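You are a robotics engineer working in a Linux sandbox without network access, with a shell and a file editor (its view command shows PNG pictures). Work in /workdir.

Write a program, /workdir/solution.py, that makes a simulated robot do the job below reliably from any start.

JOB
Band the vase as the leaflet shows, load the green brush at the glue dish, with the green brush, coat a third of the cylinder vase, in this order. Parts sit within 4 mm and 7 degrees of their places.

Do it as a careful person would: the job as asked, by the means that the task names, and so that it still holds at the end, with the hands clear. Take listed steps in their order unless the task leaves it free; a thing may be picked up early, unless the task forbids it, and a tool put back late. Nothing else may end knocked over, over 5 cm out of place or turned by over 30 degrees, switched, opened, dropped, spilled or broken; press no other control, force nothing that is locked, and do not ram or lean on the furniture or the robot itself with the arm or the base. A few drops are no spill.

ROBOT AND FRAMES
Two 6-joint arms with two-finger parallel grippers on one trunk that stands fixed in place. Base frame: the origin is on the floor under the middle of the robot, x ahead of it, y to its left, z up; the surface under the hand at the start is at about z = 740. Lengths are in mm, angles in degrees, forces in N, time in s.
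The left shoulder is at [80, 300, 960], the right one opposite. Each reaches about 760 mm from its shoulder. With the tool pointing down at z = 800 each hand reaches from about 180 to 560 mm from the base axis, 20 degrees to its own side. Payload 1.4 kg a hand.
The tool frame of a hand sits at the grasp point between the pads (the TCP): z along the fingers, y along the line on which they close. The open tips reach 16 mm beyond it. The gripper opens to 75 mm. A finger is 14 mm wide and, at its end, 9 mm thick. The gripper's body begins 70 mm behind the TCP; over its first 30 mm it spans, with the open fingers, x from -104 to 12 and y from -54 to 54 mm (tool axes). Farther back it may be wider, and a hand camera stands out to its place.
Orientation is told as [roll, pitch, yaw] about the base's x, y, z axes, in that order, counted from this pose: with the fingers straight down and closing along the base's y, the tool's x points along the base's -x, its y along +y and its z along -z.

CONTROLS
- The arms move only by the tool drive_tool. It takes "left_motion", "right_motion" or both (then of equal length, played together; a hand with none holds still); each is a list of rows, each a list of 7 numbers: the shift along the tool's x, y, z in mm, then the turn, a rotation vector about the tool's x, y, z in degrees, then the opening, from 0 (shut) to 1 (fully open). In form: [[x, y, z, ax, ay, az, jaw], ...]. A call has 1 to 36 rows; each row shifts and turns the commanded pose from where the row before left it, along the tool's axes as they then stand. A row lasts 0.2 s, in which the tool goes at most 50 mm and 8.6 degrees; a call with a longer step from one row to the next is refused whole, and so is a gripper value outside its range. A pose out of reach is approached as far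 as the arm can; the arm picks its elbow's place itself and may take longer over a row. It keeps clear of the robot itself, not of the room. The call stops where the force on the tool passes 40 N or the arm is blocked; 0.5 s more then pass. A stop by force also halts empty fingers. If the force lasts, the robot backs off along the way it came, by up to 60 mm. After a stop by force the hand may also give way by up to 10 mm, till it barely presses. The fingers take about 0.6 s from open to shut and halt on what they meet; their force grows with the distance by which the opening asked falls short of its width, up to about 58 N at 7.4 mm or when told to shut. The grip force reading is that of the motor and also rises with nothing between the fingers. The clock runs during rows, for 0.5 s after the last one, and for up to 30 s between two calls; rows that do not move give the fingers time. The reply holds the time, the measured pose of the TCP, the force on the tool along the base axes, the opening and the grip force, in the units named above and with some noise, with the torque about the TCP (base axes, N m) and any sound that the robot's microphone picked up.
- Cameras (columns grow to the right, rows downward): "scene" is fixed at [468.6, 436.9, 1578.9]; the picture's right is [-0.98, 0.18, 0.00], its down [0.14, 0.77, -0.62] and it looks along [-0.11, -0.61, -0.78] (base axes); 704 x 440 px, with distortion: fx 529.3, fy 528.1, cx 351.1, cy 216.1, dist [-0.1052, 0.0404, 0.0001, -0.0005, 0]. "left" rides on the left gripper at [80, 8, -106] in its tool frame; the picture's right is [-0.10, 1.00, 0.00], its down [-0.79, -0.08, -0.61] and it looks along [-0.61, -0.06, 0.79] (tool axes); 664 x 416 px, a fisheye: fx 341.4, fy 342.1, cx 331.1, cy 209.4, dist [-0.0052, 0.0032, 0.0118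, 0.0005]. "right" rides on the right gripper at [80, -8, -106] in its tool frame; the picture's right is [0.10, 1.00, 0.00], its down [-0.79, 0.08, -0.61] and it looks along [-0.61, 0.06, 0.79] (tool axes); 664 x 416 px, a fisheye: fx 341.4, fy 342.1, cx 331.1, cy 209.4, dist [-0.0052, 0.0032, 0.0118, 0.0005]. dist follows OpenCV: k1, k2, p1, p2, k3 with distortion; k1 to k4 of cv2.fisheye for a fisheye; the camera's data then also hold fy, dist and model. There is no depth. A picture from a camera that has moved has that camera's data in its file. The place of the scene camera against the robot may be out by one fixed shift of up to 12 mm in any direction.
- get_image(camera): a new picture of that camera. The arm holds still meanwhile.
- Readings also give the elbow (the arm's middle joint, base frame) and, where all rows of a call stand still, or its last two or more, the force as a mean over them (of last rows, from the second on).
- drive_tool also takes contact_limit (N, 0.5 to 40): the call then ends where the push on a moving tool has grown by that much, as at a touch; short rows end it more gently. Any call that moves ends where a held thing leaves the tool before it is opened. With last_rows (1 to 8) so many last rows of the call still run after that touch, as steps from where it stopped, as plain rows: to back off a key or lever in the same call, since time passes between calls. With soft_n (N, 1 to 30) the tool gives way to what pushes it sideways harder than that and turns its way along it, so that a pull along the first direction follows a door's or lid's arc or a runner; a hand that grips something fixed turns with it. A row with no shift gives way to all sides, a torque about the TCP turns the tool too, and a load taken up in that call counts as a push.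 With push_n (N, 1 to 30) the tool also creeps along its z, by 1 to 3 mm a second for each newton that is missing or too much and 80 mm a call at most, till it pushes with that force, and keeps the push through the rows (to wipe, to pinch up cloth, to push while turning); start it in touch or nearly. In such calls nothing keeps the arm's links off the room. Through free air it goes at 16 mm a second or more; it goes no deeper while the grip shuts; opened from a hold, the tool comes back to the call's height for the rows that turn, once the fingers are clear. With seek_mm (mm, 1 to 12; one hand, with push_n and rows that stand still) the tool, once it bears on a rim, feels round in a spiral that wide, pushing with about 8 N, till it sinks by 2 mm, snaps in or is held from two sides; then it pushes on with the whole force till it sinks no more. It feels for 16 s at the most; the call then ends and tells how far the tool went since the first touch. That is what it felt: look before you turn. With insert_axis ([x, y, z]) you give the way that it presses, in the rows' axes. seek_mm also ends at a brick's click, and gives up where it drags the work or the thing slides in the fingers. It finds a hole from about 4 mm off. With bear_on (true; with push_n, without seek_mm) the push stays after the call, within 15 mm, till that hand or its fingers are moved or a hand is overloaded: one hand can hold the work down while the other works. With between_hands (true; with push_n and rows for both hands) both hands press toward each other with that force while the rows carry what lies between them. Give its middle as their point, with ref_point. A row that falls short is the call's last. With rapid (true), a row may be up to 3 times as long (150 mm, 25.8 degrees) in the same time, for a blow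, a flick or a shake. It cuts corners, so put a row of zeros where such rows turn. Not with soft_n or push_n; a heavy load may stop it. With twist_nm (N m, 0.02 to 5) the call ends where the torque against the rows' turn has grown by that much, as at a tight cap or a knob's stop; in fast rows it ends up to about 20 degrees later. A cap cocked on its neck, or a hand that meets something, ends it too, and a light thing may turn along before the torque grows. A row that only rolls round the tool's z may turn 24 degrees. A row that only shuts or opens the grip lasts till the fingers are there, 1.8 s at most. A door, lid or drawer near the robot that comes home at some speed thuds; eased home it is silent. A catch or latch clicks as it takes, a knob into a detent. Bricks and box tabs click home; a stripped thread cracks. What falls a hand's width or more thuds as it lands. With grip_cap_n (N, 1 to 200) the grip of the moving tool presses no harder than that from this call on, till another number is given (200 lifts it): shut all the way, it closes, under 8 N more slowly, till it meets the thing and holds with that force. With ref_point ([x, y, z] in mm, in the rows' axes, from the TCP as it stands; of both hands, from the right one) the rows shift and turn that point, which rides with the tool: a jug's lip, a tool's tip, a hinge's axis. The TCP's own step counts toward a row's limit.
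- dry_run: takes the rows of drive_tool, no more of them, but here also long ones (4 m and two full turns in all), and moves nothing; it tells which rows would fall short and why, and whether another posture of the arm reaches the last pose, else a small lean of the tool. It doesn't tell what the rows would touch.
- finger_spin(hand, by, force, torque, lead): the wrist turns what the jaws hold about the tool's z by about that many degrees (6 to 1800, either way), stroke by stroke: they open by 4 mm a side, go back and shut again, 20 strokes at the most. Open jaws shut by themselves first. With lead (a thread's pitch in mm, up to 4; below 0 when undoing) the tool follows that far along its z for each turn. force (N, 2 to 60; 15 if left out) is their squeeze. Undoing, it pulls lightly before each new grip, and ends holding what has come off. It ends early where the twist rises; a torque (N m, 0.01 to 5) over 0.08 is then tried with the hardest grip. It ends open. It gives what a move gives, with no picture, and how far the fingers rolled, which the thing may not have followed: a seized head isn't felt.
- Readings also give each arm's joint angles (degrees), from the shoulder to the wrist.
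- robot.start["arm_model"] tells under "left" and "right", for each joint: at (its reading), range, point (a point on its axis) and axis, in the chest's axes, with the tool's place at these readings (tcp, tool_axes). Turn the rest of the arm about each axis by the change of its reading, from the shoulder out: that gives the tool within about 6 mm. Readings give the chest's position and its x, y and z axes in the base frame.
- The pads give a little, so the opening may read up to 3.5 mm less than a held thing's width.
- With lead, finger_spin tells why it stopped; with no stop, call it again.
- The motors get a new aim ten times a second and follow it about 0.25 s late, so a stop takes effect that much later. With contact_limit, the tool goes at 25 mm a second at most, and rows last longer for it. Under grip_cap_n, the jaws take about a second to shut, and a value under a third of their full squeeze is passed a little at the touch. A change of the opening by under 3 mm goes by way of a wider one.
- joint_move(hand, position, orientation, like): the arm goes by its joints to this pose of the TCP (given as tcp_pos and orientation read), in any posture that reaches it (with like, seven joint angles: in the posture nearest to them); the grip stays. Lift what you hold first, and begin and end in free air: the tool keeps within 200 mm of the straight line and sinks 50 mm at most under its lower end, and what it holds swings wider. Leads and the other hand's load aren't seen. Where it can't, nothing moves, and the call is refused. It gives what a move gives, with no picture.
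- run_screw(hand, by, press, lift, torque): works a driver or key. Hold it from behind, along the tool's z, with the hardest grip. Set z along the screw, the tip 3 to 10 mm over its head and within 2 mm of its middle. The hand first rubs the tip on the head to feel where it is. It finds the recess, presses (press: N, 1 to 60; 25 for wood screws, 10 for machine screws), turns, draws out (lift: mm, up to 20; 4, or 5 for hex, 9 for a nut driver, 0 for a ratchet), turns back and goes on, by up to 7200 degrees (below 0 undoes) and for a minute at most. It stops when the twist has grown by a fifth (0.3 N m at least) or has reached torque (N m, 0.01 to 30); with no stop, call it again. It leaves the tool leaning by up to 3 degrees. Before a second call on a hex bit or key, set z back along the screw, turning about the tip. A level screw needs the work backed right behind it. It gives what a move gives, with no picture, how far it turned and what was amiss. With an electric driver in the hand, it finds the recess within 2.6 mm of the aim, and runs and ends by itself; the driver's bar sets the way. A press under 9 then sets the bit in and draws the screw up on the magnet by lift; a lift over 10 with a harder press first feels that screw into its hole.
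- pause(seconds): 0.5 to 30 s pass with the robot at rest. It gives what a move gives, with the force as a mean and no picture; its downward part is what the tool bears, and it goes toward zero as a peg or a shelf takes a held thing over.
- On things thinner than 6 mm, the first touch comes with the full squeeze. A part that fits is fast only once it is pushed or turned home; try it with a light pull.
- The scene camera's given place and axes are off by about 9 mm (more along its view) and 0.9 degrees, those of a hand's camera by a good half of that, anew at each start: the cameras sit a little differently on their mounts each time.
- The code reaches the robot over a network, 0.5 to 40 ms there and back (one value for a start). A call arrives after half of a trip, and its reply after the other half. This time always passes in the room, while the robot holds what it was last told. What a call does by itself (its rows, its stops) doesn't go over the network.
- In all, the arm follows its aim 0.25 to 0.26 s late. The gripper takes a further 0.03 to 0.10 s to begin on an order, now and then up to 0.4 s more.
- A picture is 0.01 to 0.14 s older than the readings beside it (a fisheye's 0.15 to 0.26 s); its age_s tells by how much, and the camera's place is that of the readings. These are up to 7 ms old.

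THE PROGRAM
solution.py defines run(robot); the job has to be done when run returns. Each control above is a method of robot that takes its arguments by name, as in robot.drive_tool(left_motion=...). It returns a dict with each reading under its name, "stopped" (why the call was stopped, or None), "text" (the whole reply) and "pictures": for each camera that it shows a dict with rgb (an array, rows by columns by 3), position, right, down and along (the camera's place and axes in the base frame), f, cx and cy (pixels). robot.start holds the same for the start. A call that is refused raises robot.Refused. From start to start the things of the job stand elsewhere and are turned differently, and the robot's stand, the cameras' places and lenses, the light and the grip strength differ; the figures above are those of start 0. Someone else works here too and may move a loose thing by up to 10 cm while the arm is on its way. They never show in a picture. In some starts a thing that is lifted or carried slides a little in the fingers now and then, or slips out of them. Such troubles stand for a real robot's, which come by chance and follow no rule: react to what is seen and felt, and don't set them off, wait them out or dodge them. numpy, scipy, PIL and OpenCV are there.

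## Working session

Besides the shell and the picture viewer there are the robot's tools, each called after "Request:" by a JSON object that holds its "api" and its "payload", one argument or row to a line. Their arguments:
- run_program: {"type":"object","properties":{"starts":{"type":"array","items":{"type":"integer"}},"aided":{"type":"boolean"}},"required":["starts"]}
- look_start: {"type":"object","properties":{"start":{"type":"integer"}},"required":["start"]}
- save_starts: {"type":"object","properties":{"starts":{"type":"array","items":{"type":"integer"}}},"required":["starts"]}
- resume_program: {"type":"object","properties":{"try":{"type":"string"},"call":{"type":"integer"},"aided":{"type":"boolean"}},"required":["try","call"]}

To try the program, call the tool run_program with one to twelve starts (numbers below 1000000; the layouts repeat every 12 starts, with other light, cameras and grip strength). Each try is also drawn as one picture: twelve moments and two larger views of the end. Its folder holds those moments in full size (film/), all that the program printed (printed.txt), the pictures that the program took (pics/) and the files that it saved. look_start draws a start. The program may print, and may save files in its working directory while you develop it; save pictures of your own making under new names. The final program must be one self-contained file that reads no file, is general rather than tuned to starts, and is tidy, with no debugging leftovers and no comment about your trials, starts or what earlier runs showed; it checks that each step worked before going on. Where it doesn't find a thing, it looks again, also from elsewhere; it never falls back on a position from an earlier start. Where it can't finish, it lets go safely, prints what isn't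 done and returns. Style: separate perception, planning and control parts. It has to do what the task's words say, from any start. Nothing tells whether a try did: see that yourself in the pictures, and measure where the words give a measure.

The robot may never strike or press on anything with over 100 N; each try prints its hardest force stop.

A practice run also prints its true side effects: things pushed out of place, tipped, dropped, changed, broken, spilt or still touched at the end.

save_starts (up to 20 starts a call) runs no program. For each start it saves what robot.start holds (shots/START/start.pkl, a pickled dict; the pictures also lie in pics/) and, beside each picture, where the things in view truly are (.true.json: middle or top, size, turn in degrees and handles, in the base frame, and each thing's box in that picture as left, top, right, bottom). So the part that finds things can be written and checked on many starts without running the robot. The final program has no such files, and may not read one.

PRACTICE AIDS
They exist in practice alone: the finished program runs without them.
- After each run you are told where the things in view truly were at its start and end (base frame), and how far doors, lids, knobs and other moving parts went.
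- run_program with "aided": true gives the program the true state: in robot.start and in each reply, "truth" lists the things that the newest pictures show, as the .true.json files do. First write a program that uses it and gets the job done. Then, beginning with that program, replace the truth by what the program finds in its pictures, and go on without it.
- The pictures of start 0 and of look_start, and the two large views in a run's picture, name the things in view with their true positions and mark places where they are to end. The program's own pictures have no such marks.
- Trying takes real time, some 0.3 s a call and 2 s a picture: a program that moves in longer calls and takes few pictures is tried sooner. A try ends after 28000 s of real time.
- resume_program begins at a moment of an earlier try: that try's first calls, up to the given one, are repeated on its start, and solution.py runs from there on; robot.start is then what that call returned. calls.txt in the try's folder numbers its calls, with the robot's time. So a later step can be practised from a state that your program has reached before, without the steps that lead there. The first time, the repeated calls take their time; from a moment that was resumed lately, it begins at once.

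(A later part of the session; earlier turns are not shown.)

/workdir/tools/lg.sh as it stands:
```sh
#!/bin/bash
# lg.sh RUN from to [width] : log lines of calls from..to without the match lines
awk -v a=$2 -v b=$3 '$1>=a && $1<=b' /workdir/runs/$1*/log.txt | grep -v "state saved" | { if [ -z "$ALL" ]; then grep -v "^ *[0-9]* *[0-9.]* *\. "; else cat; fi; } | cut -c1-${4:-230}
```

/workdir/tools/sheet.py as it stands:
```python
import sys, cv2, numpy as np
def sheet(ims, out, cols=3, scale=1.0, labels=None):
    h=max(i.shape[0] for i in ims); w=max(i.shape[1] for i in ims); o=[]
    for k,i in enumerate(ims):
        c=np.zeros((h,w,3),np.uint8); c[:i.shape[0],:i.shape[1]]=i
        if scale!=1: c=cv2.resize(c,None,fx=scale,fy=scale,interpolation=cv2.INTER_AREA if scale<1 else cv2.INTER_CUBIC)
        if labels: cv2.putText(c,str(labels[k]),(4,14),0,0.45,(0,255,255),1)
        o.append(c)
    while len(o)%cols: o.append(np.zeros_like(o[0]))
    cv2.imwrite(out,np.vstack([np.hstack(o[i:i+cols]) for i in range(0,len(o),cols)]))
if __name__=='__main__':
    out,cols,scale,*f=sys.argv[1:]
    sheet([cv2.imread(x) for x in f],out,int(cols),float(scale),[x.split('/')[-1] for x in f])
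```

```bash
cd /workdir; cat tools/dev.py; echo ---; tools/lg.sh 033_start69 255 280 200 | head -40; echo ---; tools/lg.sh 033_start70 222 240 200 | head -30; echo ---;  tools/lg.sh 033_start65 20 60 200 | head -50
```

```text
import glob, pickle, json, sys, time, os
for f in sorted(glob.glob('/workdir/src/*.py')): exec(compile(open(f).read(), f, 'exec'))
sys.path.insert(0, '/workdir/tools')
from sheet import sheet
np.set_printoptions(precision=2, suppress=True, linewidth=200)
def load_start(i): return pickle.load(open(f'/workdir/shots/{i}/start.pkl', 'rb'))
def start_truth(i):
    th = {}
    for c in ['scene', 'left', 'right']:
        for k in range(i % 12, 32, 12):
            for t in json.load(open(f'/workdir/shots/{k}/pics/000_{c}.true.json'))['things']: th[t['name']] = t
    return th
def canvas(view, s=2, gamma=0.8, mask=False):
    im = (255 * np.clip(view.rgb / 1.15, 0, 1) ** gamma).astype(np.uint8)[..., ::-1].copy()
    if mask: im[view.free * view.open_to < 9000] = (im[view.free * view.open_to < 9000] * [1, 0.6, 1]).astype(np.uint8)
    return cv2.resize(im, None, fx=s, fy=s, interpolation=cv2.INTER_CUBIC)
def dots(im, px, s=2, col=(0, 0, 255), r=1):
    for u in px:
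        if abs(u).max() < 3000: cv2.circle(im, tuple(np.round(((u + 0.5) * s - 0.5) * 8).astype(int)), int(r * 8), col, -1, cv2.LINE_AA, 3)
def draw(im, view, shape, frame, s=2, col=(0, 0, 255), r=1):
    P = carry(frame, shape(local(frame, view.eye)).points); dots(im, view.project(P)[view.sees(P)], s, col, r)
def around(im, view, point, s=2, size=90):
    u = np.round(view.project(point) * s).astype(int); p = cv2.copyMakeBorder(im, size * s, size * s, size * s, size * s, 0)
    u = np.clip(u, 0, [im.shape[1], im.shape[0]]); return p[u[1]:u[1] + 2 * size * s, u[0]:u[0] + 2 * size * s]
def fit_mount(view, hand, opening):
    view.pose = nominal_mount(hand); T = transport(view.eye, np.zeros(3))
    m = align([view], finger_shape(hand, opening), pose(), T @ np.diag(np.square([4.5, 3.5, 5, .3, .05, .3])) @ T.T, 800)
    view.pose = view.given
    return inverse(m.pose) @ nominal_mount(hand), m.support
def mask_hand(view, hand, mount, opening):
    tool = view.pose @ inverse(mount)
    for hull in gripper_hulls(hand, opening): view.hide(carry(tool, hull))
def fit_params(make, p, groups, sig, rounds=4, width=(2, 1.2, 0.8, 0.7, 0.7, 0.7, 0.7, 0.7)):
    """make(p)->shape; groups: list of [views, pose, spread]; joint fit of shape parameters."""
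    p = np.array(p, float); p0 = p.copy(); n = len(p); sig = np.broadcast_to(sig, n)
    for it in range(rounds):
        H = np.diag(1 / sig ** 2.); bb = (p0 - p) / sig ** 2; sup = []; poses = []
        for views, guess, spread in groups:
            cov = np.diag(np.square(spread)) if np.ndim(spread) == 1 else spread
            m = align(views, make(p), guess, cov, 100); sup.append(m.support); poses.append(m.pose); A = []; y = []
            for v in views:
                eye = local(m.pose, v.eye); out = make(p)(eye); pts, px, nr = out.in_view(v, m.pose); vis = v.sees(pts)
                if vis.sum() < 3: continue
                J, pl, su = edges_near(v, out, m.pose, np.zeros((6, 6))); vote = su * np.exp(-.5 * (pl / width[it]) ** 2); j = vote.argmax(1); w = np.sqrt(vote.max(1)); r = pl[np.arange(len(j)), j]
                try: Jp = np.stack([((v.project(carry(m.pose, make(p + 1e-4 * e)(eye).points)) - px) * nr).sum(1)[vis] / 1e-4 for e in np.eye(n)], 1)
                except ValueError: continue
                A.append(np.c_[Jp, J] * w[:, None]); y.append(r * w)
            if not A: continue
            A = np.vstack(A); y = np.concatenate(y); N = A.T @ A / .6 ** 2; b = A.T @ y / .6 ** 2; P = np.linalg.inv(cov + 1e-6 * np.eye(6)); N[n:, n:] += P; b[n:] -= P @ difference(m.pose, guess)
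            K = N[:n, n:] @ np.linalg.inv(N[n:, n:]); H += N[:n, :n] - K @ N[n:, :n]; bb += b[:n] - K @ b[n:]
        p = p + np.linalg.solve(H, bb); print(it, 'support', np.percentile(sup, [0, 10, 50, 90]), p)
    return p, poses

NAMES = dict(pedestal='pedestal', vase='cylinder vase', wide='wide', lipped='lipped', brush='green brush', dish='dish', leaflet='leaflet', board='project board')
def pick_truth(truths, n):
    return next((t for k, t in truths.items() if NAMES[n] in k), None)
def load_pic(path):
    p = json.load(open(path[:-4] + '.json')); p['rgb'] = cv2.imread(path)[..., ::-1]; return p
def load_run(folder, only=None):
    """views of a rig run, with poses, masks and the truth restated in the run's own gauge"""
    shots, log, cal = pickle.load(open(folder + '/shots.pkl', 'rb')); C = Calibration(); vars(C).update(cal)
    files = sorted(f for f in glob.glob(folder + '/pics/*.png') if not os.path.basename(f).startswith('000_'))[-len(shots):]
    truths = {}; out = []
    for s in shots[::-1]:
        for t in s['truth'] or []: truths[t['name']] = t
    for s, f in zip(shots, files):
        for t in s['truth'] or []: truths[t['name']] = t
        if only and not only(s): continue
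        v = View(load_pic(f)); v.pose = s['pose']; v.shot = s; v.label = s['label']; v.cam = s['cam']; v.file = f; v.truths = dict(truths); v.cal = C; v.posture = None if s['cam'] == 'scene' else Posture(**s['postures'][s['cam']])
        for h in HANDS:
            P = Posture(**s['postures'][h])
            if h == s['cam']:
                for hull in gripper_hulls(h, P.opening): v.hide(carry(s['tools'][h], hull))
            else: v.hide_behind_balls(body_balls(C.frames(h, P.joints), hand_balls(h, P.opening)))
        v.hide_behind_boxes(TRUNK[:3])
        out.append(v)
    return out, C
def true_pose(v, n):
    """upright pose of a thing's centre in the gauge of the run"""
    B = pick_truth(v.truths, 'board'); t = pick_truth(v.truths, n)
    G = v.cal.board @ inverse(flat_pose(*B['centre'][:2], BOARD_Z, B['yaw']))
    return G @ flat_pose(*t['centre'], t['yaw']), t['tilt']
---
---
 223  486.6  > back_out left
 223  486.6  > back_out right
 223  486.6 > brush_stripe
 224  493.6  go left <425.0,188.9,989.5 t62.8 y58> = None err [ 1.71  1.47  0.96  0.7  -0.98  0.22] q [  2.  18.  93.  68. 151. 104.]
 225  493.6  look left V72 glas:[449.0, -48.0, 780.0]t0 cyli:[450.0, -49.0, 870.0]t0 gree:[430.0, 124.0, 969.0]t71
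 225  493.6  confirm (V72) vase [4.  4.  3.  0.5 0.5 0. ] = True <446.5,-49.0,794.7 t1.6 y-30>
 225  493.6  in_hand (V72) brush <426.7,190.3,990.5 t62.1 y58> <-8.2,-0.4,69.4 t89.0 y-175> (2.00 1.00 0.00 1.50 3.00 1.00) = <-13.8,0.6,69.0 t89.6 y-179>
 226  497.0  slide left (<426.3,142.2,970.6 t59.9 y60> <435.7,131.3,970.8 t59.9 y60>) 40 = None err [-2.82 -1.03 -1.43 -0.07  0.78 -0.19] q [ -8.  18.  98.  49. 148.  85.]
 226  497.0  PRESS 144.00 50 18 120.00 sunk 2.44 z 118.60 az 144.26
 227  500.2  slide left (<438.5,133.2,893.9 t59.9 y60>) 40 = None err [-9.27 -0.27 -2.11  0.19  2.56 -0.32] q [ -7.  24. 108.  36. 148.  87.]
 227  500.2  PRESS 144.00 50 18 42.00 sunk -2.49 z 40.33 az 146.40
 228  502.8  slide left (<426.2,144.3,892.6 t59.9 y60> <421.9,193.3,906.5 t59.9 y60>) 70 = None err [-0.42 -0.45  0.08  0.15  0.29  0.01] q [  2.  22. 106.  52. 149. 104.]
 228  502.8 > examine
 231  510.7    (board not matched)
 231  510.7  look right V73
 231  510.7  in_hand (V73) brush <293.8,54.3,1071.4 t57.2 y143> <-13.8,0.6,69.0 t89.6 y-179> (3.00 0.30 5.00 0.30 4.00 1.00) = <-13.6,0.5,70.7 t89.5 y-179>
 231  510.7  RAW [192.62 195.   200.84] [199. 194. 183.]
 231  510.7  bristle_tint = 0.04
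 232  514.4  go right <275.0,-320.0,985.0 t0.0 y180> = None err [-1.22  0.36 -2.41  0.63  0.21 -0.09] q [ -3.  -7. 110.  71.  91.  -4.]
 233  514.4  look left V74 glas:[450.0, -48.0, 780.0]t0 cyli:[450.0, -49.0, 870.0]t0 gree:[348.0, 17.0, 1043.0]t56
 233  514.4  in_hand (V74) brush <293.7,54.4,1071.2 t57.1 y143> <-13.6,0.5,70.7 t89.5 y-179> (2.00 1.00 0.00 1.50 3.00 1.00) = <-11.5,-0.3,71.1 t89.5 y-179>
 233  514.4 examine = 0.04
 233  514.4 reckon Coat 0.04 = None {share:0.10 sweeps:1 harder:0.00 to_do:(156.00 168.00 180.00 192.00 204.00 216.00 228.00 240.00) unreckoned:() strokes_left:0 dry:-0.78 full:0.10}
 233  514.4 > load
 233  514.4  > dip 1
 233  514.4   plan_dip = <11.0,-12.5,9.4 t42.0 y-49>
 234  519.5   go left <557.2,360.5,914.5 t37.6 y150> = None err [-3.83  1.   -2.45 -0.17  0.39  0.26] q [ 12.  35.  78.  39. 113.  34.]
 235  519.5   look left V75
 235  519.5   confirm (V75) glue dish None = True <657.1,303.1,739.1 t0.5 y19>
 235  519.5   in_hand (V75) brush <552.8,361.8,911.9 t37.3 y151> <-11.5,-0.3,71.1 t89.5 y-179> (2.00 1.00 0.00 1.50 3.00 1.00) = <-10.2,-0.0,71.3 t89.9 y179>
---
  20   63.1    slide right <433.6,123.8,809.1 t34.3 y-130> 40.00 = None err [ 1.   -2.24 -2.65 -0.5   0.14 -0.12] q [48. 54. 70. 22. 89. -3.]
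  21   64.7    slide right <433.6,123.8,809.1 t34.3 y-130> 20.00 = None err [ 1.16 -2.2  -2.92 -0.43  0.19 -0.26] q [48. 54. 70. 22. 89. -3.]
  22   66.3    grip Arm 0 = None 61.80
  23   68.3   slide right <434.0,122.4,841.2 t33.8 y-130> = None err [ 2.8   2.05  1.12  0.59 -0.44 -0.1 ] q [48. 51. 66. 28. 89. -3.]
  24   68.3   look right V8 glas:[440.0, 124.0, 814.0]t0 cyli:[550.0, -48.0, 820.0]t0
  24   68.3   in_hand (V8) pedestal <436.8,124.5,842.3 t34.6 y-131> <29.4,0.0,49.9 t34.5 y-125> (2.50 1.00 2.50 1.50 4.00 1.50) = <29.7,0.2,48.7 t34.4 y-125>
  24   68.3  > set_down right (<428.6,-90.0,748.0 t0.0 y0>)
  25   71.8    STOP stopped in row 12 (right hand): the held thing left the tool; the commanded pose is now the measured one
  25   71.8 PRINT Setback in 'stand the pedestal within reach': the right arm stopped: stopped in row 12 (right hand): the held thing left the tool; the commanded pose is now the measured one.
  25   71.8 > recover
  27   73.7  > back_out left
  28   75.2  grip Arm 75.00 = None 75.00
  28   75.2  > back_out right
  28   75.2 > locate
  30   80.2  go right <275.0,-320.0,985.0 t0.0 y180> = None err [ 3.1   0.84 -6.5   0.17 -0.24 -0.12] q [ -4.  -1. 107.  75.  90.  -6.]
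  32   83.4  look left V9
  33   86.6  go left <275.0,320.0,985.0 t0.0 y180> = None err [ 1.22 -0.03 -0.99 -0.17 -0.11 -0.12] q [  5.  -3. 108.  74.  91.   3.]
  35   90.5  look right V10
  36   94.5  go right <275.0,-320.0,985.0 t0.0 y180> = None err [-3.2   2.93 -5.37  0.47  0.6  -0.  ] q [ -4.  -2. 108.  76.  90.  -6.]
  37   94.5  look scene V11
  37   94.5   search = (M(<403.0,110.1,746.8 t7.6 y0> s0.54 n237) M(<812.4,-283.5,736.0 t1.9 y0> s0.21 n286) M(<798.8,-268.7,744.0 t3.9 y0> s0.18 n288) M(<497.6,-186.6,747.9 t2.3 y0> s0.18 n278)) cpu2
  37   94.5   confirm (V9 V10 V11) pedestal = True <403.1,109.9,746.8 t7.9 y0>
  37   94.5  find (V9 V10 V11) (pedestal) = None {leaflet:<520.9,-187.1,740.0 t0.0 y-137> brush:<241.8,-7.9,748.2 t1.4 y48> glue dish:<694.8,94.5,740.0 t0.2 y161> wide band:<199.9,-149.3,748.7 t0.2 y-
  37   94.5 > move pedestal
  37   94.5  plan_grasp = Grasp(left tilt25 [22.62  0.   57.1 ] off60 open75) cpu1.0
  37   94.5  > take pedestal Grasp(left tilt25 [22.62  0.   57.1 ] off60 open75)
  37   94.5   > close_on pedestal Grasp(left tilt25 [22.62  0.   57.1 ] off60 open75)
  38   99.7    grip Arm 75.00 = None 75.10
  39  102.9    go left <368.2,136.5,857.7 t32.5 y152> = None err [ 1.33  0.82 -0.48 -0.01  0.17  0.29] q [-26.   6. 132.   8.  95.  -1.]
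  40  102.9    look left V12
  40  102.9    confirm (V12) pedestal None = True <405.0,109.5,745.9 t7.4 y0>
  41  105.0    slide left <381.7,126.6,834.1 t32.2 y151> 60 = None err [-2.44  0.92 -0.34 -0.11  0.32 -0.22] q [-27.  12. 131.   3.  94.  -1.]
  42  105.0    look left V13
  42  105.0    confirm (V13) pedestal None = True <404.6,109.6,746.2 t7.2 y0>
  43  107.5    slide left <396.1,116.9,806.6 t32.0 y151> 40.00 = None err [-0.77 -0.47 -0.36 -0.13  0.27  0.05] q [-28.  20. 128.  -2.  94.  -1.]
  44  109.1    grip Arm 0 = None 62.00
  45  111.1   slide left <395.5,116.7,841.2 t31.8 y151> = None err [-0.19 -0.02 -1.9  -0.18 -0.33  0.01] q [-28.  14. 126.   5.  94.  -1.]
  46  111.1   look left V14 glas:[400.0, 112.0, 811.0]t8 cyli:[550.0, -48.0, 820.0]t0
  46  111.1   in_hand (V14) pedestal <395.3,116.7,839.3 t32.2 y151> <21.9,0.0,57.0 t24.8 y148> (2.50 1.00 2.50 1.50 4.00 1.50) = <22.8,-0.1,56.4 t24.9 y148>
  46  111.1  > set_down left (<418.8,-100.0,748.0 t0.0 y0>)
  47  115.4   go left <417.0,-97.5,830.8 t24.9 y130> = None err [-0.53 -1.07 -0.26  0.   -0.5  -0.11] q [-48.  51.  67.  35.  91.  -1.]
  48  115.4   look left V15 glas:[418.0, -101.0, 799.0]t0 cyli:[550.0, -48.0, 820.0]t0
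  48  115.4   in_hand (V15) pedestal <416.5,-98.6,830.5 t25.2 y130> <22.8,-0.1,56.4 t24.9 y148> (2.50 1.00 2.50 1.50 4.00 1.50) = <23.4,-0.4,57.0 t25.2 y148>
  49  117.9   slide left <416.9,-97.5,806.6 t25.2 y130> 25 = None err [ 0.74 -2.    4.66 -0.2  -0.2  -0.08] q [-48.  52.  69.  31.  91.  -1.]
  49  117.9   > release left
  50  119.1    grip Arm 75.00 = None 75.10
  50  119.1   > withdraw left 80
  52  121.7   look left V16
  52  121.7   confirm (V16) pedestal None = True <420.2,-101.9,747.0 t0.5 y-20>
  52  121.7 > seat vase
```

```bash
cd /workdir; for s in 62 63 64 65 67 69 70; do echo "== $s"; python tools/grips.py 033_start$s | cut -c1-150 | head -40; done
```

```text
== 62
V8 n23 pedest r true in tool [17.  1. 23.] believed [15. -0. 24.] tilt 0/0 open 61.6
V13 n40 vase   r true in tool [41. -0. 35.] believed [ 9. -0.  9.] tilt 0/2 open 49.1
V14 n43 vase   r true in tool [45. -0. 38.] believed [12.  0.  9.] tilt 2/4 open 49.1
V34 n88 vase   r true in tool [47. -1. 33.] believed [12.  0.  9.] tilt 11/16 open 49.1
== 63
V8 n24 vase   r true in tool [ 9.  1. 16.] believed [ 7.  0. 14.] tilt 1/1 open 49.0
V23 n57 wide b l true in tool [6. 1. 9.] believed [ 4. -0. 11.] tilt 1/1 open 56.4
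V28 n65 wide b l true in tool [ 7. -2. 10.] believed [ 5. -0.  9.] tilt 1/1 open 56.4
V42 n102 lipped r true in tool [ 3. -0. 11.] believed [ 2. -0. 10.] tilt 13/13 open 56.5
V43 n104 lipped r true in tool [ 4.  1. 10.] believed [-1. -0.  9.] tilt 24/1 open 56.5
V55 n127 lipped r true in tool [ 4. -1. 10.] believed [ 1. -2.  9.] tilt 30/1 open 56.5
V74 n169 lipped r true in tool [ 5. -0. 10.] believed [-10.  -5.  19.] tilt 27/4 open 56.3
== 64
V8 n24 vase   r true in tool [32.  3. 46.] believed [ 7. -0. 17.] tilt 2/1 open 49.2
V27 n66 vase   r true in tool [41.  1. 40.] believed [16.  0. 18.] tilt 5/5 open 49.2
V47 n118 vase   r true in tool [45.  1. 37.] believed [22.  0. 17.] tilt 1/2 open 49.2
V71 n178 wide b r true in tool [-9. 25. 27.] believed [-13.  27.  23.] tilt 5/2 open 1.2
V76 n194 wide b r true in tool [-2. -1.  9.] believed [-4. -0. 10.] tilt 0/1 open 56.4
V89 n227 lipped r true in tool [-6. -3. 12.] believed [-5. -0. 13.] tilt 0/1 open 56.7
== 65
V8 n24 pedest r true in tool [14. -3. 24.] believed [11. -0. 24.] tilt 0/0 open 61.8
V14 n46 pedest l true in tool [10. -0. 27.] believed [ 8. -0. 28.] tilt 8/8 open 62.0
V19 n63 vase   r true in tool [29. -1. 40.] believed [ 9. -0. 18.] tilt 1/1 open 49.0
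V54 n140 vase   r true in tool [33. -2. 39.] believed [22.  0. 25.] tilt 2/4 open 49.0
V66 n164 vase   r true in tool [38. -2. 32.] believed [24.  0. 23.] tilt 1/6 open 49.0
V68 n168 vase   r true in tool [39. -2. 31.] believed [24.  0. 23.] tilt 2/11 open 49.0
V70 n177 vase   r true in tool [57. -2.  5.] believed [24.  0. 23.] tilt 44/1 open 49.0
V71 n179 vase   r true in tool [57. -2.  5.] believed [39.  1. 13.] tilt 44/43 open 49.0
V74 n184 vase   r true in tool [57. -1.  0.] believed [41.  1. 13.] tilt 5/4 open 49.0
V78 n199 vase   r true in tool [60. -1.  8.] believed [46. -1.  7.] tilt 74/75 open 49.0
V81 n206 vase   r true in tool [60. -4.  3.] believed [46. -1.  7.] tilt 0/1 open 49.0
== 67
V12 n33 vase   r true in tool [10.  1. 14.] believed [ 7.  0. 12.] tilt 1/1 open 49.4
V13 n35 vase   r true in tool [ 7. -0. 15.] believed [ 7.  0. 10.] tilt 1/1 open 49.4
V25 n64 wide b r true in tool [ 5. -4.  9.] believed [ 3.  0. 10.] tilt 1/1 open 56.4
V27 n68 wide b r true in tool [ 5. -0. 11.] believed [6. 0. 7.] tilt 2/2 open 56.4
V38 n94 lipped r true in tool [-1. -3. 12.] believed [-1. -0. 10.] tilt 10/10 open 56.7
V51 n127 brush  r true in tool [-4. -1. 17.] believed [-2.  0. 19.] tilt 2/0 yaw -137/-138 open 10.2
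V52 n129 brush  r true in tool [-6.  1. 14.] believed [-7. -0. 18.] tilt 69/70 yaw -71/-72 open 10.2
V55 n141 brush  l true in tool [-10.  -0.  62.] believed [-12.   0.  61.] tilt 69/70 yaw -71/-72 open 7.6
V56 n144 brush  l true in tool [-9. -1. 65.] believed [-11.  -0.  61.] tilt 78/90 yaw -36/-36 open 6.9
V58 n148 brush  l true in tool [-8. -2. 59.] believed [-10.  -0.  60.] tilt 79/89 yaw -18/-19 open 6.9
V59 n154 brush  l true in tool [-9. -3. 63.] believed [-8.  1. 60.] tilt 77/88 yaw -34/-36 open 6.9
V61 n159 brush  l true in tool [-9.  1. 62.] believed [-10.   0.  60.] tilt 57/81 yaw -98/-100 open 6.9
V65 n181 brush  l true in tool [-8.  1. 64.] believed [-11.  -0.  60.] tilt 46/76 yaw -55/-59 open 6.4
V69 n200 brush  l true in tool [-8. -2. 67.] believed [-9.  0. 59.] tilt 47/72 yaw -7/-12 open 6.1
V73 n218 brush  l true in tool [-7. -1. 66.] believed [-10.  -1.  64.] tilt 57/87 yaw -31/-36 open 6.1
V75 n222 brush  l true in tool [-4. -2. 62.] believed [-13.  -1.  61.] tilt 59/87 yaw -16/-20 open 6.0
V76 n227 brush  l true in tool [-4. -3. 65.] believed [-13.  -1.  61.] tilt 43/67 yaw -42/-47 open 6.0
V79 n239 brush  r true in tool [-8.  1.  5.] believed [-9.  0. 12.] tilt 43/68 yaw -42/-44 open 8.6
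V80 n241 brush  r true in tool [-7. -1.  9.] believed [-11.  -1.   4.] tilt 35/1 yaw -135/-138 open 8.6
== 69
V8 n24 vase   r true in tool [12.  2. 16.] believed [ 8.  0. 12.] tilt 1/1 open 49.0
V23 n65 wide b r true in tool [ 4. -2. 10.] believed [2. 0. 9.] tilt 1/1 open 55.9
V30 n78 wide b r true in tool [ 3.  1. 12.] believed [3. 0. 9.] tilt 1/1 open 55.9
V46 n120 lipped r true in tool [ 3. -1. 13.] believed [ 2. -0. 13.] tilt 0/1 open 56.3
V57 n147 brush  r true in tool [2. 0. 4.] believed [ 1. -0.  3.] tilt 2/1 yaw -138/-139 open 10.6
V58 n149 brush  r true in tool [ 1.  1. -1.] believed [ 1. -0.  2.] tilt 83/74 yaw -35/-58 open 9.7
V59 n152 brush  r true in tool [ 1.  1. -0.] believed [ 2. -0.  5.] tilt 83/83 yaw -35/-40 open 9.7
V61 n161 brush  l true in tool [-14.  -3.  70.] believed [-14.   0.  62.] tilt 81/85 yaw -36/-37 open 6.6
V64 n168 brush  l true in tool [-12.   0.  64.] believed [-13.   0.  66.] tilt 78/90 yaw -10/-11 open 6.5
V65 n174 brush  l true in tool [-11.  -2.  71.] believed [-13.  -1.  66.] tilt 73/88 yaw -35/-36 open 7.0
V68 n180 brush  l true in tool [-14.  -1.  67.] believed [-15.  -1.  73.] tilt 73/89 yaw -86/-87 open 7.0
V69 n186 brush  l true in tool [-10.  -3.  72.] believed [-11.   0.  73.] tilt 66/89 yaw -34/-37 open 6.7
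V71 n190 brush  l true in tool [-11.   0.  65.] believed [-14.  -0.  68.] tilt 67/89 yaw -8/-11 open 6.7
V72 n196 brush  l true in tool [-10.  -2.  72.] believed [-13.  -0.  68.] tilt 62/88 yaw -32/-36 open 6.3
V74 n200 brush  l true in tool [-14.  -0.  68.] believed [-15.   0.  66.] tilt 52/81 yaw -79/-83 open 6.3
V75 n206 brush  l true in tool [-10.  -3.  72.] believed [-12.   0.  67.] tilt 58/89 yaw -35/-37 open 6.3
V77 n210 brush  l true in tool [-11.   0.  65.] believed [-14.  -0.  69.] tilt 61/90 yaw -10/-12 open 6.3
V78 n216 brush  l true in tool [-10.  -2.  72.] believed [-14.  -1.  70.] tilt 59/88 yaw -33/-36 open 6.3
V80 n220 brush  l true in tool [-13.  -2.  69.] believed [-9.  0. 67.] tilt 57/89 yaw -70/-71 open 6.3
V82 n233 brush  l true in tool [-6. -2. 74.] believed [-9. -1. 68.] tilt 53/89 yaw -35/-36 open 6.0
== 70
V8 n24 pedest l true in tool [13.  1. 27.] believed [10. -0. 27.] tilt 7/8 open 61.9
V13 n42 vase   l true in tool [14. -1. 11.] believed [11. -0. 10.] tilt 1/1 open 49.2
V24 n71 wide b r true in tool [ 7. -3.  8.] believed [ 4. -0. 10.] tilt 1/1 open 56.2
V25 n73 wide b r true in tool [ 4. -1. 10.] believed [ 3.  0. 12.] tilt 3/1 open 56.2
V37 n103 lipped r true in tool [ 3.  0. 13.] believed [ 3. -0. 10.] tilt 1/1 open 56.0
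V44 n116 lipped r true in tool [ 6. -0. 19.] believed [ 3.  0. 11.] tilt 1/1 open 56.1
V52 n141 brush  r true in tool [ 9.  2. 13.] believed [9. 0. 8.] tilt 5/2 yaw 155/155 open 10.1
V53 n143 brush  r true in tool [ 8. -0. 11.] believed [11. -0.  7.] tilt 38/42 yaw -35/-35 open 10.1
V56 n154 brush  l true in tool [-13.  -0.  67.] believed [-13.   0.  62.] tilt 37/41 yaw -35/-39 open 7.3
V59 n161 brush  l true in tool [-13.  -1.  66.] believed [-16.  -1.  69.] tilt 81/89 yaw -29/-29 open 6.5
V62 n171 brush  l true in tool [-15.   0.  69.] believed [-14.  -1.  69.] tilt 70/89 yaw -88/-88 open 6.4
V63 n176 brush  l true in tool [-15.  -0.  68.] believed [-13.  -2.  69.] tilt 51/83 yaw -82/-83 open 6.0
V69 n210 brush  l true in tool [-11.  -0.  70.] believed [-11.  -0.  69.] tilt 45/75 yaw -10/-11 open 5.9
V72 n225 brush  l true in tool [-14.   1.  71.] believed [-8. -0. 69.] tilt 71/75 yaw -91/-90 open 5.9
V73 n231 brush  l true in tool [-11.  -2.  70.] believed [-14.   1.  69.] tilt 56/89 yaw -36/-36 open 5.9
V75 n235 brush  l true in tool [-12.  -1.  69.] believed [-12.  -0.  71.] tilt 63/89 yaw -29/-30 open 5.9
V76 n241 brush  l true in tool [-11.  -0.  70.] believed [-10.  -0.  71.] tilt 55/89 yaw -36/-36 open 5.9
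V78 n245 brush  l true in tool [-11.  -1.  70.] believed [-15.  -0.  68.] tilt 63/90 yaw -30/-29 open 5.9
V79 n251 brush  l true in tool [-11.  -1.  71.] believed [-11.   0.  69.] tilt 54/90 yaw -37/-36 open 5.9
V81 n255 brush  l true in tool [-11.   1.  72.] believed [-13.  -1.  70.] tilt 64/78 yaw -96/-96 open 5.9
V82 n261 brush  l true in tool [-12.  -1.  71.] believed [-13.  -1.  71.] tilt 54/89 yaw -36/-36 open 5.9
V84 n265 brush  l true in tool [-12.  -0.  70.] believed [-13.  -1.  73.] tilt 62/90 yaw -28/-30 open 5.9
V85 n271 brush  l true in tool [-11.   0.  72.] believed [-12.   0.  73.] tilt 53/89 yaw -35/-36 open 5.9
```

```bash
cd /workdir; tools/lg.sh 033_start69 233 240 200 | head -30; echo ---; tools/lg.sh 033_start70 271 276 200 | head -30; echo; grep -h "SHORT" runs/033_start*/log.txt | cut -c1-260; sed -n 1,60p runs/033_start69/printed.txt | tail -12 | cut -c1-400; ls runs/033_start69 | head -30
```

```text
 233  493.6    (board not matched)
 233  493.6  look right V82
 233  493.6  in_hand (V82) brush <296.5,57.9,1063.6 t65.5 y144> <-9.1,-0.7,67.9 t89.1 y-169> (3.00 0.30 5.00 0.30 4.00 1.00) = <-9.8,-0.8,70.8 t89.0 y-174>
 233  493.6  RAW [221.04 219.69 225.3 ] [201. 185. 171.]
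 233  493.6  bristle_tint = 0.02
 234  497.2  go right <275.0,-320.0,985.0 t0.0 y180> = None err [ 0.81 -0.07  0.86  0.25 -0.33 -0.13] q [ -4.  -5. 108.  74.  89.  -4.]
 235  497.2  look left V83 glas:[511.0, -98.0, 780.0]t0 cyli:[511.0, -99.0, 870.0]t0 gree:[347.0, 25.0, 1039.0]t53
 235  497.2  in_hand (V83) brush <296.5,57.5,1064.2 t65.6 y144> <-9.8,-0.8,70.8 t89.0 y-174> (2.00 1.00 0.00 1.50 3.00 1.00) = <-11.6,-0.2,70.6 t89.5 y-177>
 235  497.2 examine = 0.02
 235  497.2 reckon Coat 0.02 = None {share:0.08 sweeps:1 harder:0.00 to_do:(60.00 72.00 84.00 96.00 108.00 120.00 144.00 156.00) unreckoned:() strokes_left:0 dry:-0.82 full:0.03}
 235  497.2 > load
 235  497.2  > dip 1
 235  497.2   plan_dip = <-11.6,-31.7,11.3 t22.0 y-110>
 236  500.4    STOP stopped in row 9 (left hand): the held thing left the tool; the commanded pose is now the measured one
 236  500.4    SOUND (heard: thud)
 236  500.4 PRINT Setback in 'load the brush': the left arm stopped: stopped in row 9 (left hand): the held thing left the tool; the commanded pose is now the measured one.
 236  500.4 > recover
 239  503.4  grip Arm 40.00 = None 40.00
 239  503.4  > back_out left
 239  503.4  > back_out right
 239  503.4 > locate
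---
 271  605.6     (board not matched)
 271  605.6   look right V85
 271  605.6   in_hand (V85) brush <296.4,56.7,1077.1 t56.6 y144> <-12.1,0.4,73.1 t89.8 y-179> (3.00 0.30 5.00 0.30 4.00 1.00) = <-10.4,0.2,70.3 t89.8 y-179>
 271  605.6   RAW [199.59 212.25 224.78] [189. 185. 175.]
 271  605.6   bristle_tint = 0.12
 272  609.4   go right <275.0,-320.0,985.0 t0.0 y180> = None err [ 1.49  0.74 -0.5   0.3  -0.2  -0.  ] q [ -2.  -7. 110.  71.  91.  -4.]
 273  609.4   look left V86 glas:[450.0, -48.0, 780.0]t0 cyli:[449.0, -49.0, 870.0]t0 gree:[353.0, 21.0, 1046.0]t53
 273  609.4   in_hand (V86) brush <296.3,56.6,1076.8 t56.6 y144> <-10.4,0.2,70.3 t89.8 y-179> (2.00 1.00 0.00 1.50 3.00 1.00) = <-10.6,0.2,70.4 t89.5 y179>
 273  609.4  examine = 0.12
 273  609.4  refill Coat 0.12 = True {share:0.10 sweeps:1 harder:0.00 to_do:(168.00 180.00 192.00 204.00 216.00 228.00 240.00 252.00) unreckoned:() strokes_left:10 dry:-0.78 full:0.12}
 273  609.4 > brush_stripe
 274  612.4   STOP stopped in row 9 (left hand): the held thing left the tool; the commanded pose is now the measured one
 274  612.4   SOUND (heard: thud)
 274  612.4 PRINT Setback in 'coat a third of the vase': the left arm stopped: stopped in row 9 (left hand): the held thing left the tool; the commanded pose is now the measured one.
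 274  612.4 > recover

  65  161.8     SHORT time_s: 161.8 | right hand out of reach, approached as far as the arm can: row 3 (row 3: the arm would meet the robot's body; short by 7.0 mm and 0.0 degrees) | right joints allow a turn about the tool's z of: [120.0, 0.0] | head pan, til
  76  183.5     SHORT time_s: 183.5 | right hand out of reach, approached as far as the arm can: row 2 (row 2: the arm would meet the robot's body; short by 8.0 mm and 0.0 degrees) | right joints allow a turn about the tool's z of: [120.0, 0.0] | head pan, til
  87  204.6     SHORT time_s: 204.6 | right hand out of reach, approached as far as the arm can: row 2 (row 2: the arm would meet the robot's body; short by 3.0 mm and 0.0 degrees) | right joints allow a turn about the tool's z of: [120.0, 0.0] | head pan, til
  98  225.2     SHORT time_s: 225.2 | right hand out of reach, approached as far as the arm can: row 2 (row 2: the arm would meet the robot's body; short by 9.0 mm and 0.0 degrees) | right joints allow a turn about the tool's z of: [120.0, 0.0] | head pan, til
  38   90.8    SHORT time_s: 90.8 | right hand out of reach, approached as far as the arm can: row 10 (row 10: the arm would meet the other arm; short by 3.0 mm and 0.0 degrees) | right joints allow a turn about the tool's z of: [110.0, 0.0]
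  80  130.3    SHORT time_s: 130.3 | right hand out of reach, approached as far as the arm can: row 9 (row 9: the arm would meet the other arm; short by 3.0 mm and 0.0 degrees) | right joints allow a turn about the tool's z of: [100.0, 0.0]
  89  190.6   SHORT time_s: 190.6 | right hand out of reach, approached as far as the arm can: row 11 (row 11: the arm would meet the other arm; short by 5.0 mm and 0.0 degrees) | right joints allow a turn about the tool's z of: [110.0, 0.0]
Setback in 'seat the wide band': the wide band is not where it was.
Setback in 'seat the wide band': a move of the right arm fell short.
Setback in 'load the brush': the left arm stopped: stopped in row 9 (left hand): the held thing left the tool; the commanded pose is now the measured one.
Setback in 'take the brush': no hand can take the brush.
Setback in 'take the brush': no hand can take the brush.
Not done: take the brush; load the brush; coat a third of the vase; check the banded vase.
By the glue that has left the bristles, about 8% of the vase is coated.
sim time 530.9 calls 252 pics 87 cpu 126
calls.txt
film
film.png
log.txt
moves.jsonl
pics
printed.txt
shots.pkl
solution.py
state_109.pkl
state_136.pkl
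state_14.pkl
state_161.pkl
state_178.pkl
state_183.pkl
state_188.pkl
state_198.pkl
state_203.pkl
state_208.pkl
state_218.pkl
state_224.pkl
state_230.pkl
state_235.pkl
state_239.pkl
state_248.pkl
state_250.pkl
state_252.pkl
state_3.pkl
state_40.pkl
state_47.pkl
```

```bash
cd /workdir; ls tools exp; cat /tmp/t_sweep.py | head -30; tail -12 runs/033_start71/log.txt | cut -c1-330; cat runs/033_start71/printed.txt | tail -5 | cut -c1-300; cat tools/edit.py; cat tools/smoke.py
```

```text
exp:
a1.py
a2.py
a3.py
a4.py
a5.py
a6.py
b1.py
b2.py
b3.py
base.py
c1.py
d1.py
d2.py
d3.py
d4.py
debug.py
e1.py
e10.py
e11.py
e12.py
e13.py
e14.py
e2.py
e3.py
e4.py
e5.py
e6.py
e7.py
e8.py
e9.py
f1.py
f2.py
g1.py
h1.py
p0.py
p1.py
p2.py
p3.py
paint.py
poses.pkl
rec.pkl
rig.py
s1.py
scene0.pkl
scene1.pkl
scene10.pkl
scene11.pkl
scene2.pkl
scene3.pkl
scene4.pkl
scene5.pkl
scene6.pkl
scene7.pkl
scene8.pkl
scene9.pkl
t1.py
vis.py
x1.py
x2.py

tools:
build.py
crop.py
dev.py
edit.py
fake.py
grid.py
grips.py
lg.sh
mk.sh
plot.py
sheet.py
show.py
smoke.py
import sys, os; os.chdir('/tmp')
exec(open('/workdir/solution.py').read()); R=type('R',(),dict(count=0,t=0))()
pen = load_job('/workdir/runs/028_start57/state_176.pkl')
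for path in ['024_start57/state_142', '024_start54/state_121', '024_start58/state_140']:
    job = load_job(f'/workdir/runs/{path}.pkl'); upgrade(job)
    L = job.arms['left']; P = pen.arms['left']; L.held, L.in_hand, L.grasp, L.opening = BRUSH, P.in_hand, P.grasp, P.opening
    job.scene.places.pop(BRUSH)
    for h in HANDS: job.arms[h].joints = job.calibration.joints_for(h, parking_pose(h))
    sp = job.space('left'); V = job.scene.places[VASE]; print(path, V[:3,3])
    print([(int(a), *(lambda s: (s.grazing, s.slope, round(s.effort)))(plan_stroke(sp, L.in_hand, V, a))) for a in plan_sweep(sp, L.in_hand, V, 0)])
    q = next(showing_postures(sp, L.in_hand)); L.joints = q; print('show', q, job.tip(job.tool('left'))[:3,3], sp.clearance(q))
    pt = carry(job.tool('left') @ L.in_hand, 35*X); w = next(viewpoints(job.space('right'), pt, 250, 15)); cam = job.space('right').tool_at(w) @ job.calibration.mount['right']
    print('eye', cam[:3,3], 'in brush frame', local(job.tool('left') @ L.in_hand, cam[:3,3]), w)
  File "solution.py", line 2639, in g
    try: r = f(*a, **k)
             ~^^^^^^^^^
  File "solution.py", line 1216, in find
    self.check_seat(views, kind, SURE_SUPPORT)
    ~~~~~~~~~~~~~~~^^^^^^^^^^^^^^^^^^^^^^^^^^^
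  File "solution.py", line 2642, in g
    if not enter or r is not None: log(name, *([] if enter else shown), '=', r, *(after(*a) if after else []), *([f'cpu{t:.1f}'] if t > 1 and not enter else []))
                                                                                  ~~~~~^^^^
TypeError: install.<locals>.<lambda>() takes 3 positional arguments but 4 were given

  14   24.4 END {leaflet:<601.1,-118.5,740.0 t0.0 y-136> brush:<347.3,-33.7,755.7 t0.4 y-45> glue dish:<654.2,175.2,739.7 t0.3 y41> pedestal:<501.0,19.1,748.7 t0.2 y0> wide band:<271.5,-48.2,749.2 t0.2 y0> lipped band:<367.9,-220.4,746.2 t11.4 y-0>}
    if not enter or r is not None: log(name, *([] if enter else shown), '=', r, *(after(*a) if after else []), *([f'cpu{t:.1f}'] if t > 1 and not enter else []))
                                                                                  ~~~~~^^^^
TypeError: install.<locals>.<lambda>() takes 3 positional arguments but 4 were given

sim time 24.4 calls 14 pics 6 cpu 71
def sub(p, a, b, n=1):
    p = p if p.startswith('/') else '/workdir/src/' + p
    s=open(p).read(); assert s.count(a)>=1, (p,a); open(p,'w').write(s.replace(a,b) if n==0 else s.replace(a,b,n))
# runs solution.py the way the runner does, on a kinematic stand-in, until the first pictures
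import runpy, os, pickle, sys
os.makedirs('/tmp/fake', exist_ok=True); os.chdir('/tmp/fake')
g = runpy.run_path('/workdir/solution.py')
class Stop(Exception): pass
class Fake:
    class Refused(Exception): pass
    def __init__(s): s.start = pickle.load(open('/workdir/shots/9/start.pkl', 'rb')); s.T = {h: g['read_pose'](s.start, h) for h in g['HANDS']}; s.r = dict(s.start, stopped=None)
    def drive_tool(s, **kw):
        for h in g['HANDS']:
            for r in kw.get(h + '_motion') or []: s.T[h] = s.T[h] @ g['pose'](g['turn'](r[3:6]), r[:3])
            s.r[h + '_tcp_pos'] = s.T[h][:3, 3].tolist(); s.r[h + '_orientation'] = g['Rotation'].from_matrix(s.T[h][:3, :3] @ g['FINGERS_DOWN']).as_euler('xyz', degrees=True).tolist()
        return dict(s.r)
    def get_image(s, camera): raise Stop
g['run'](Fake())
```

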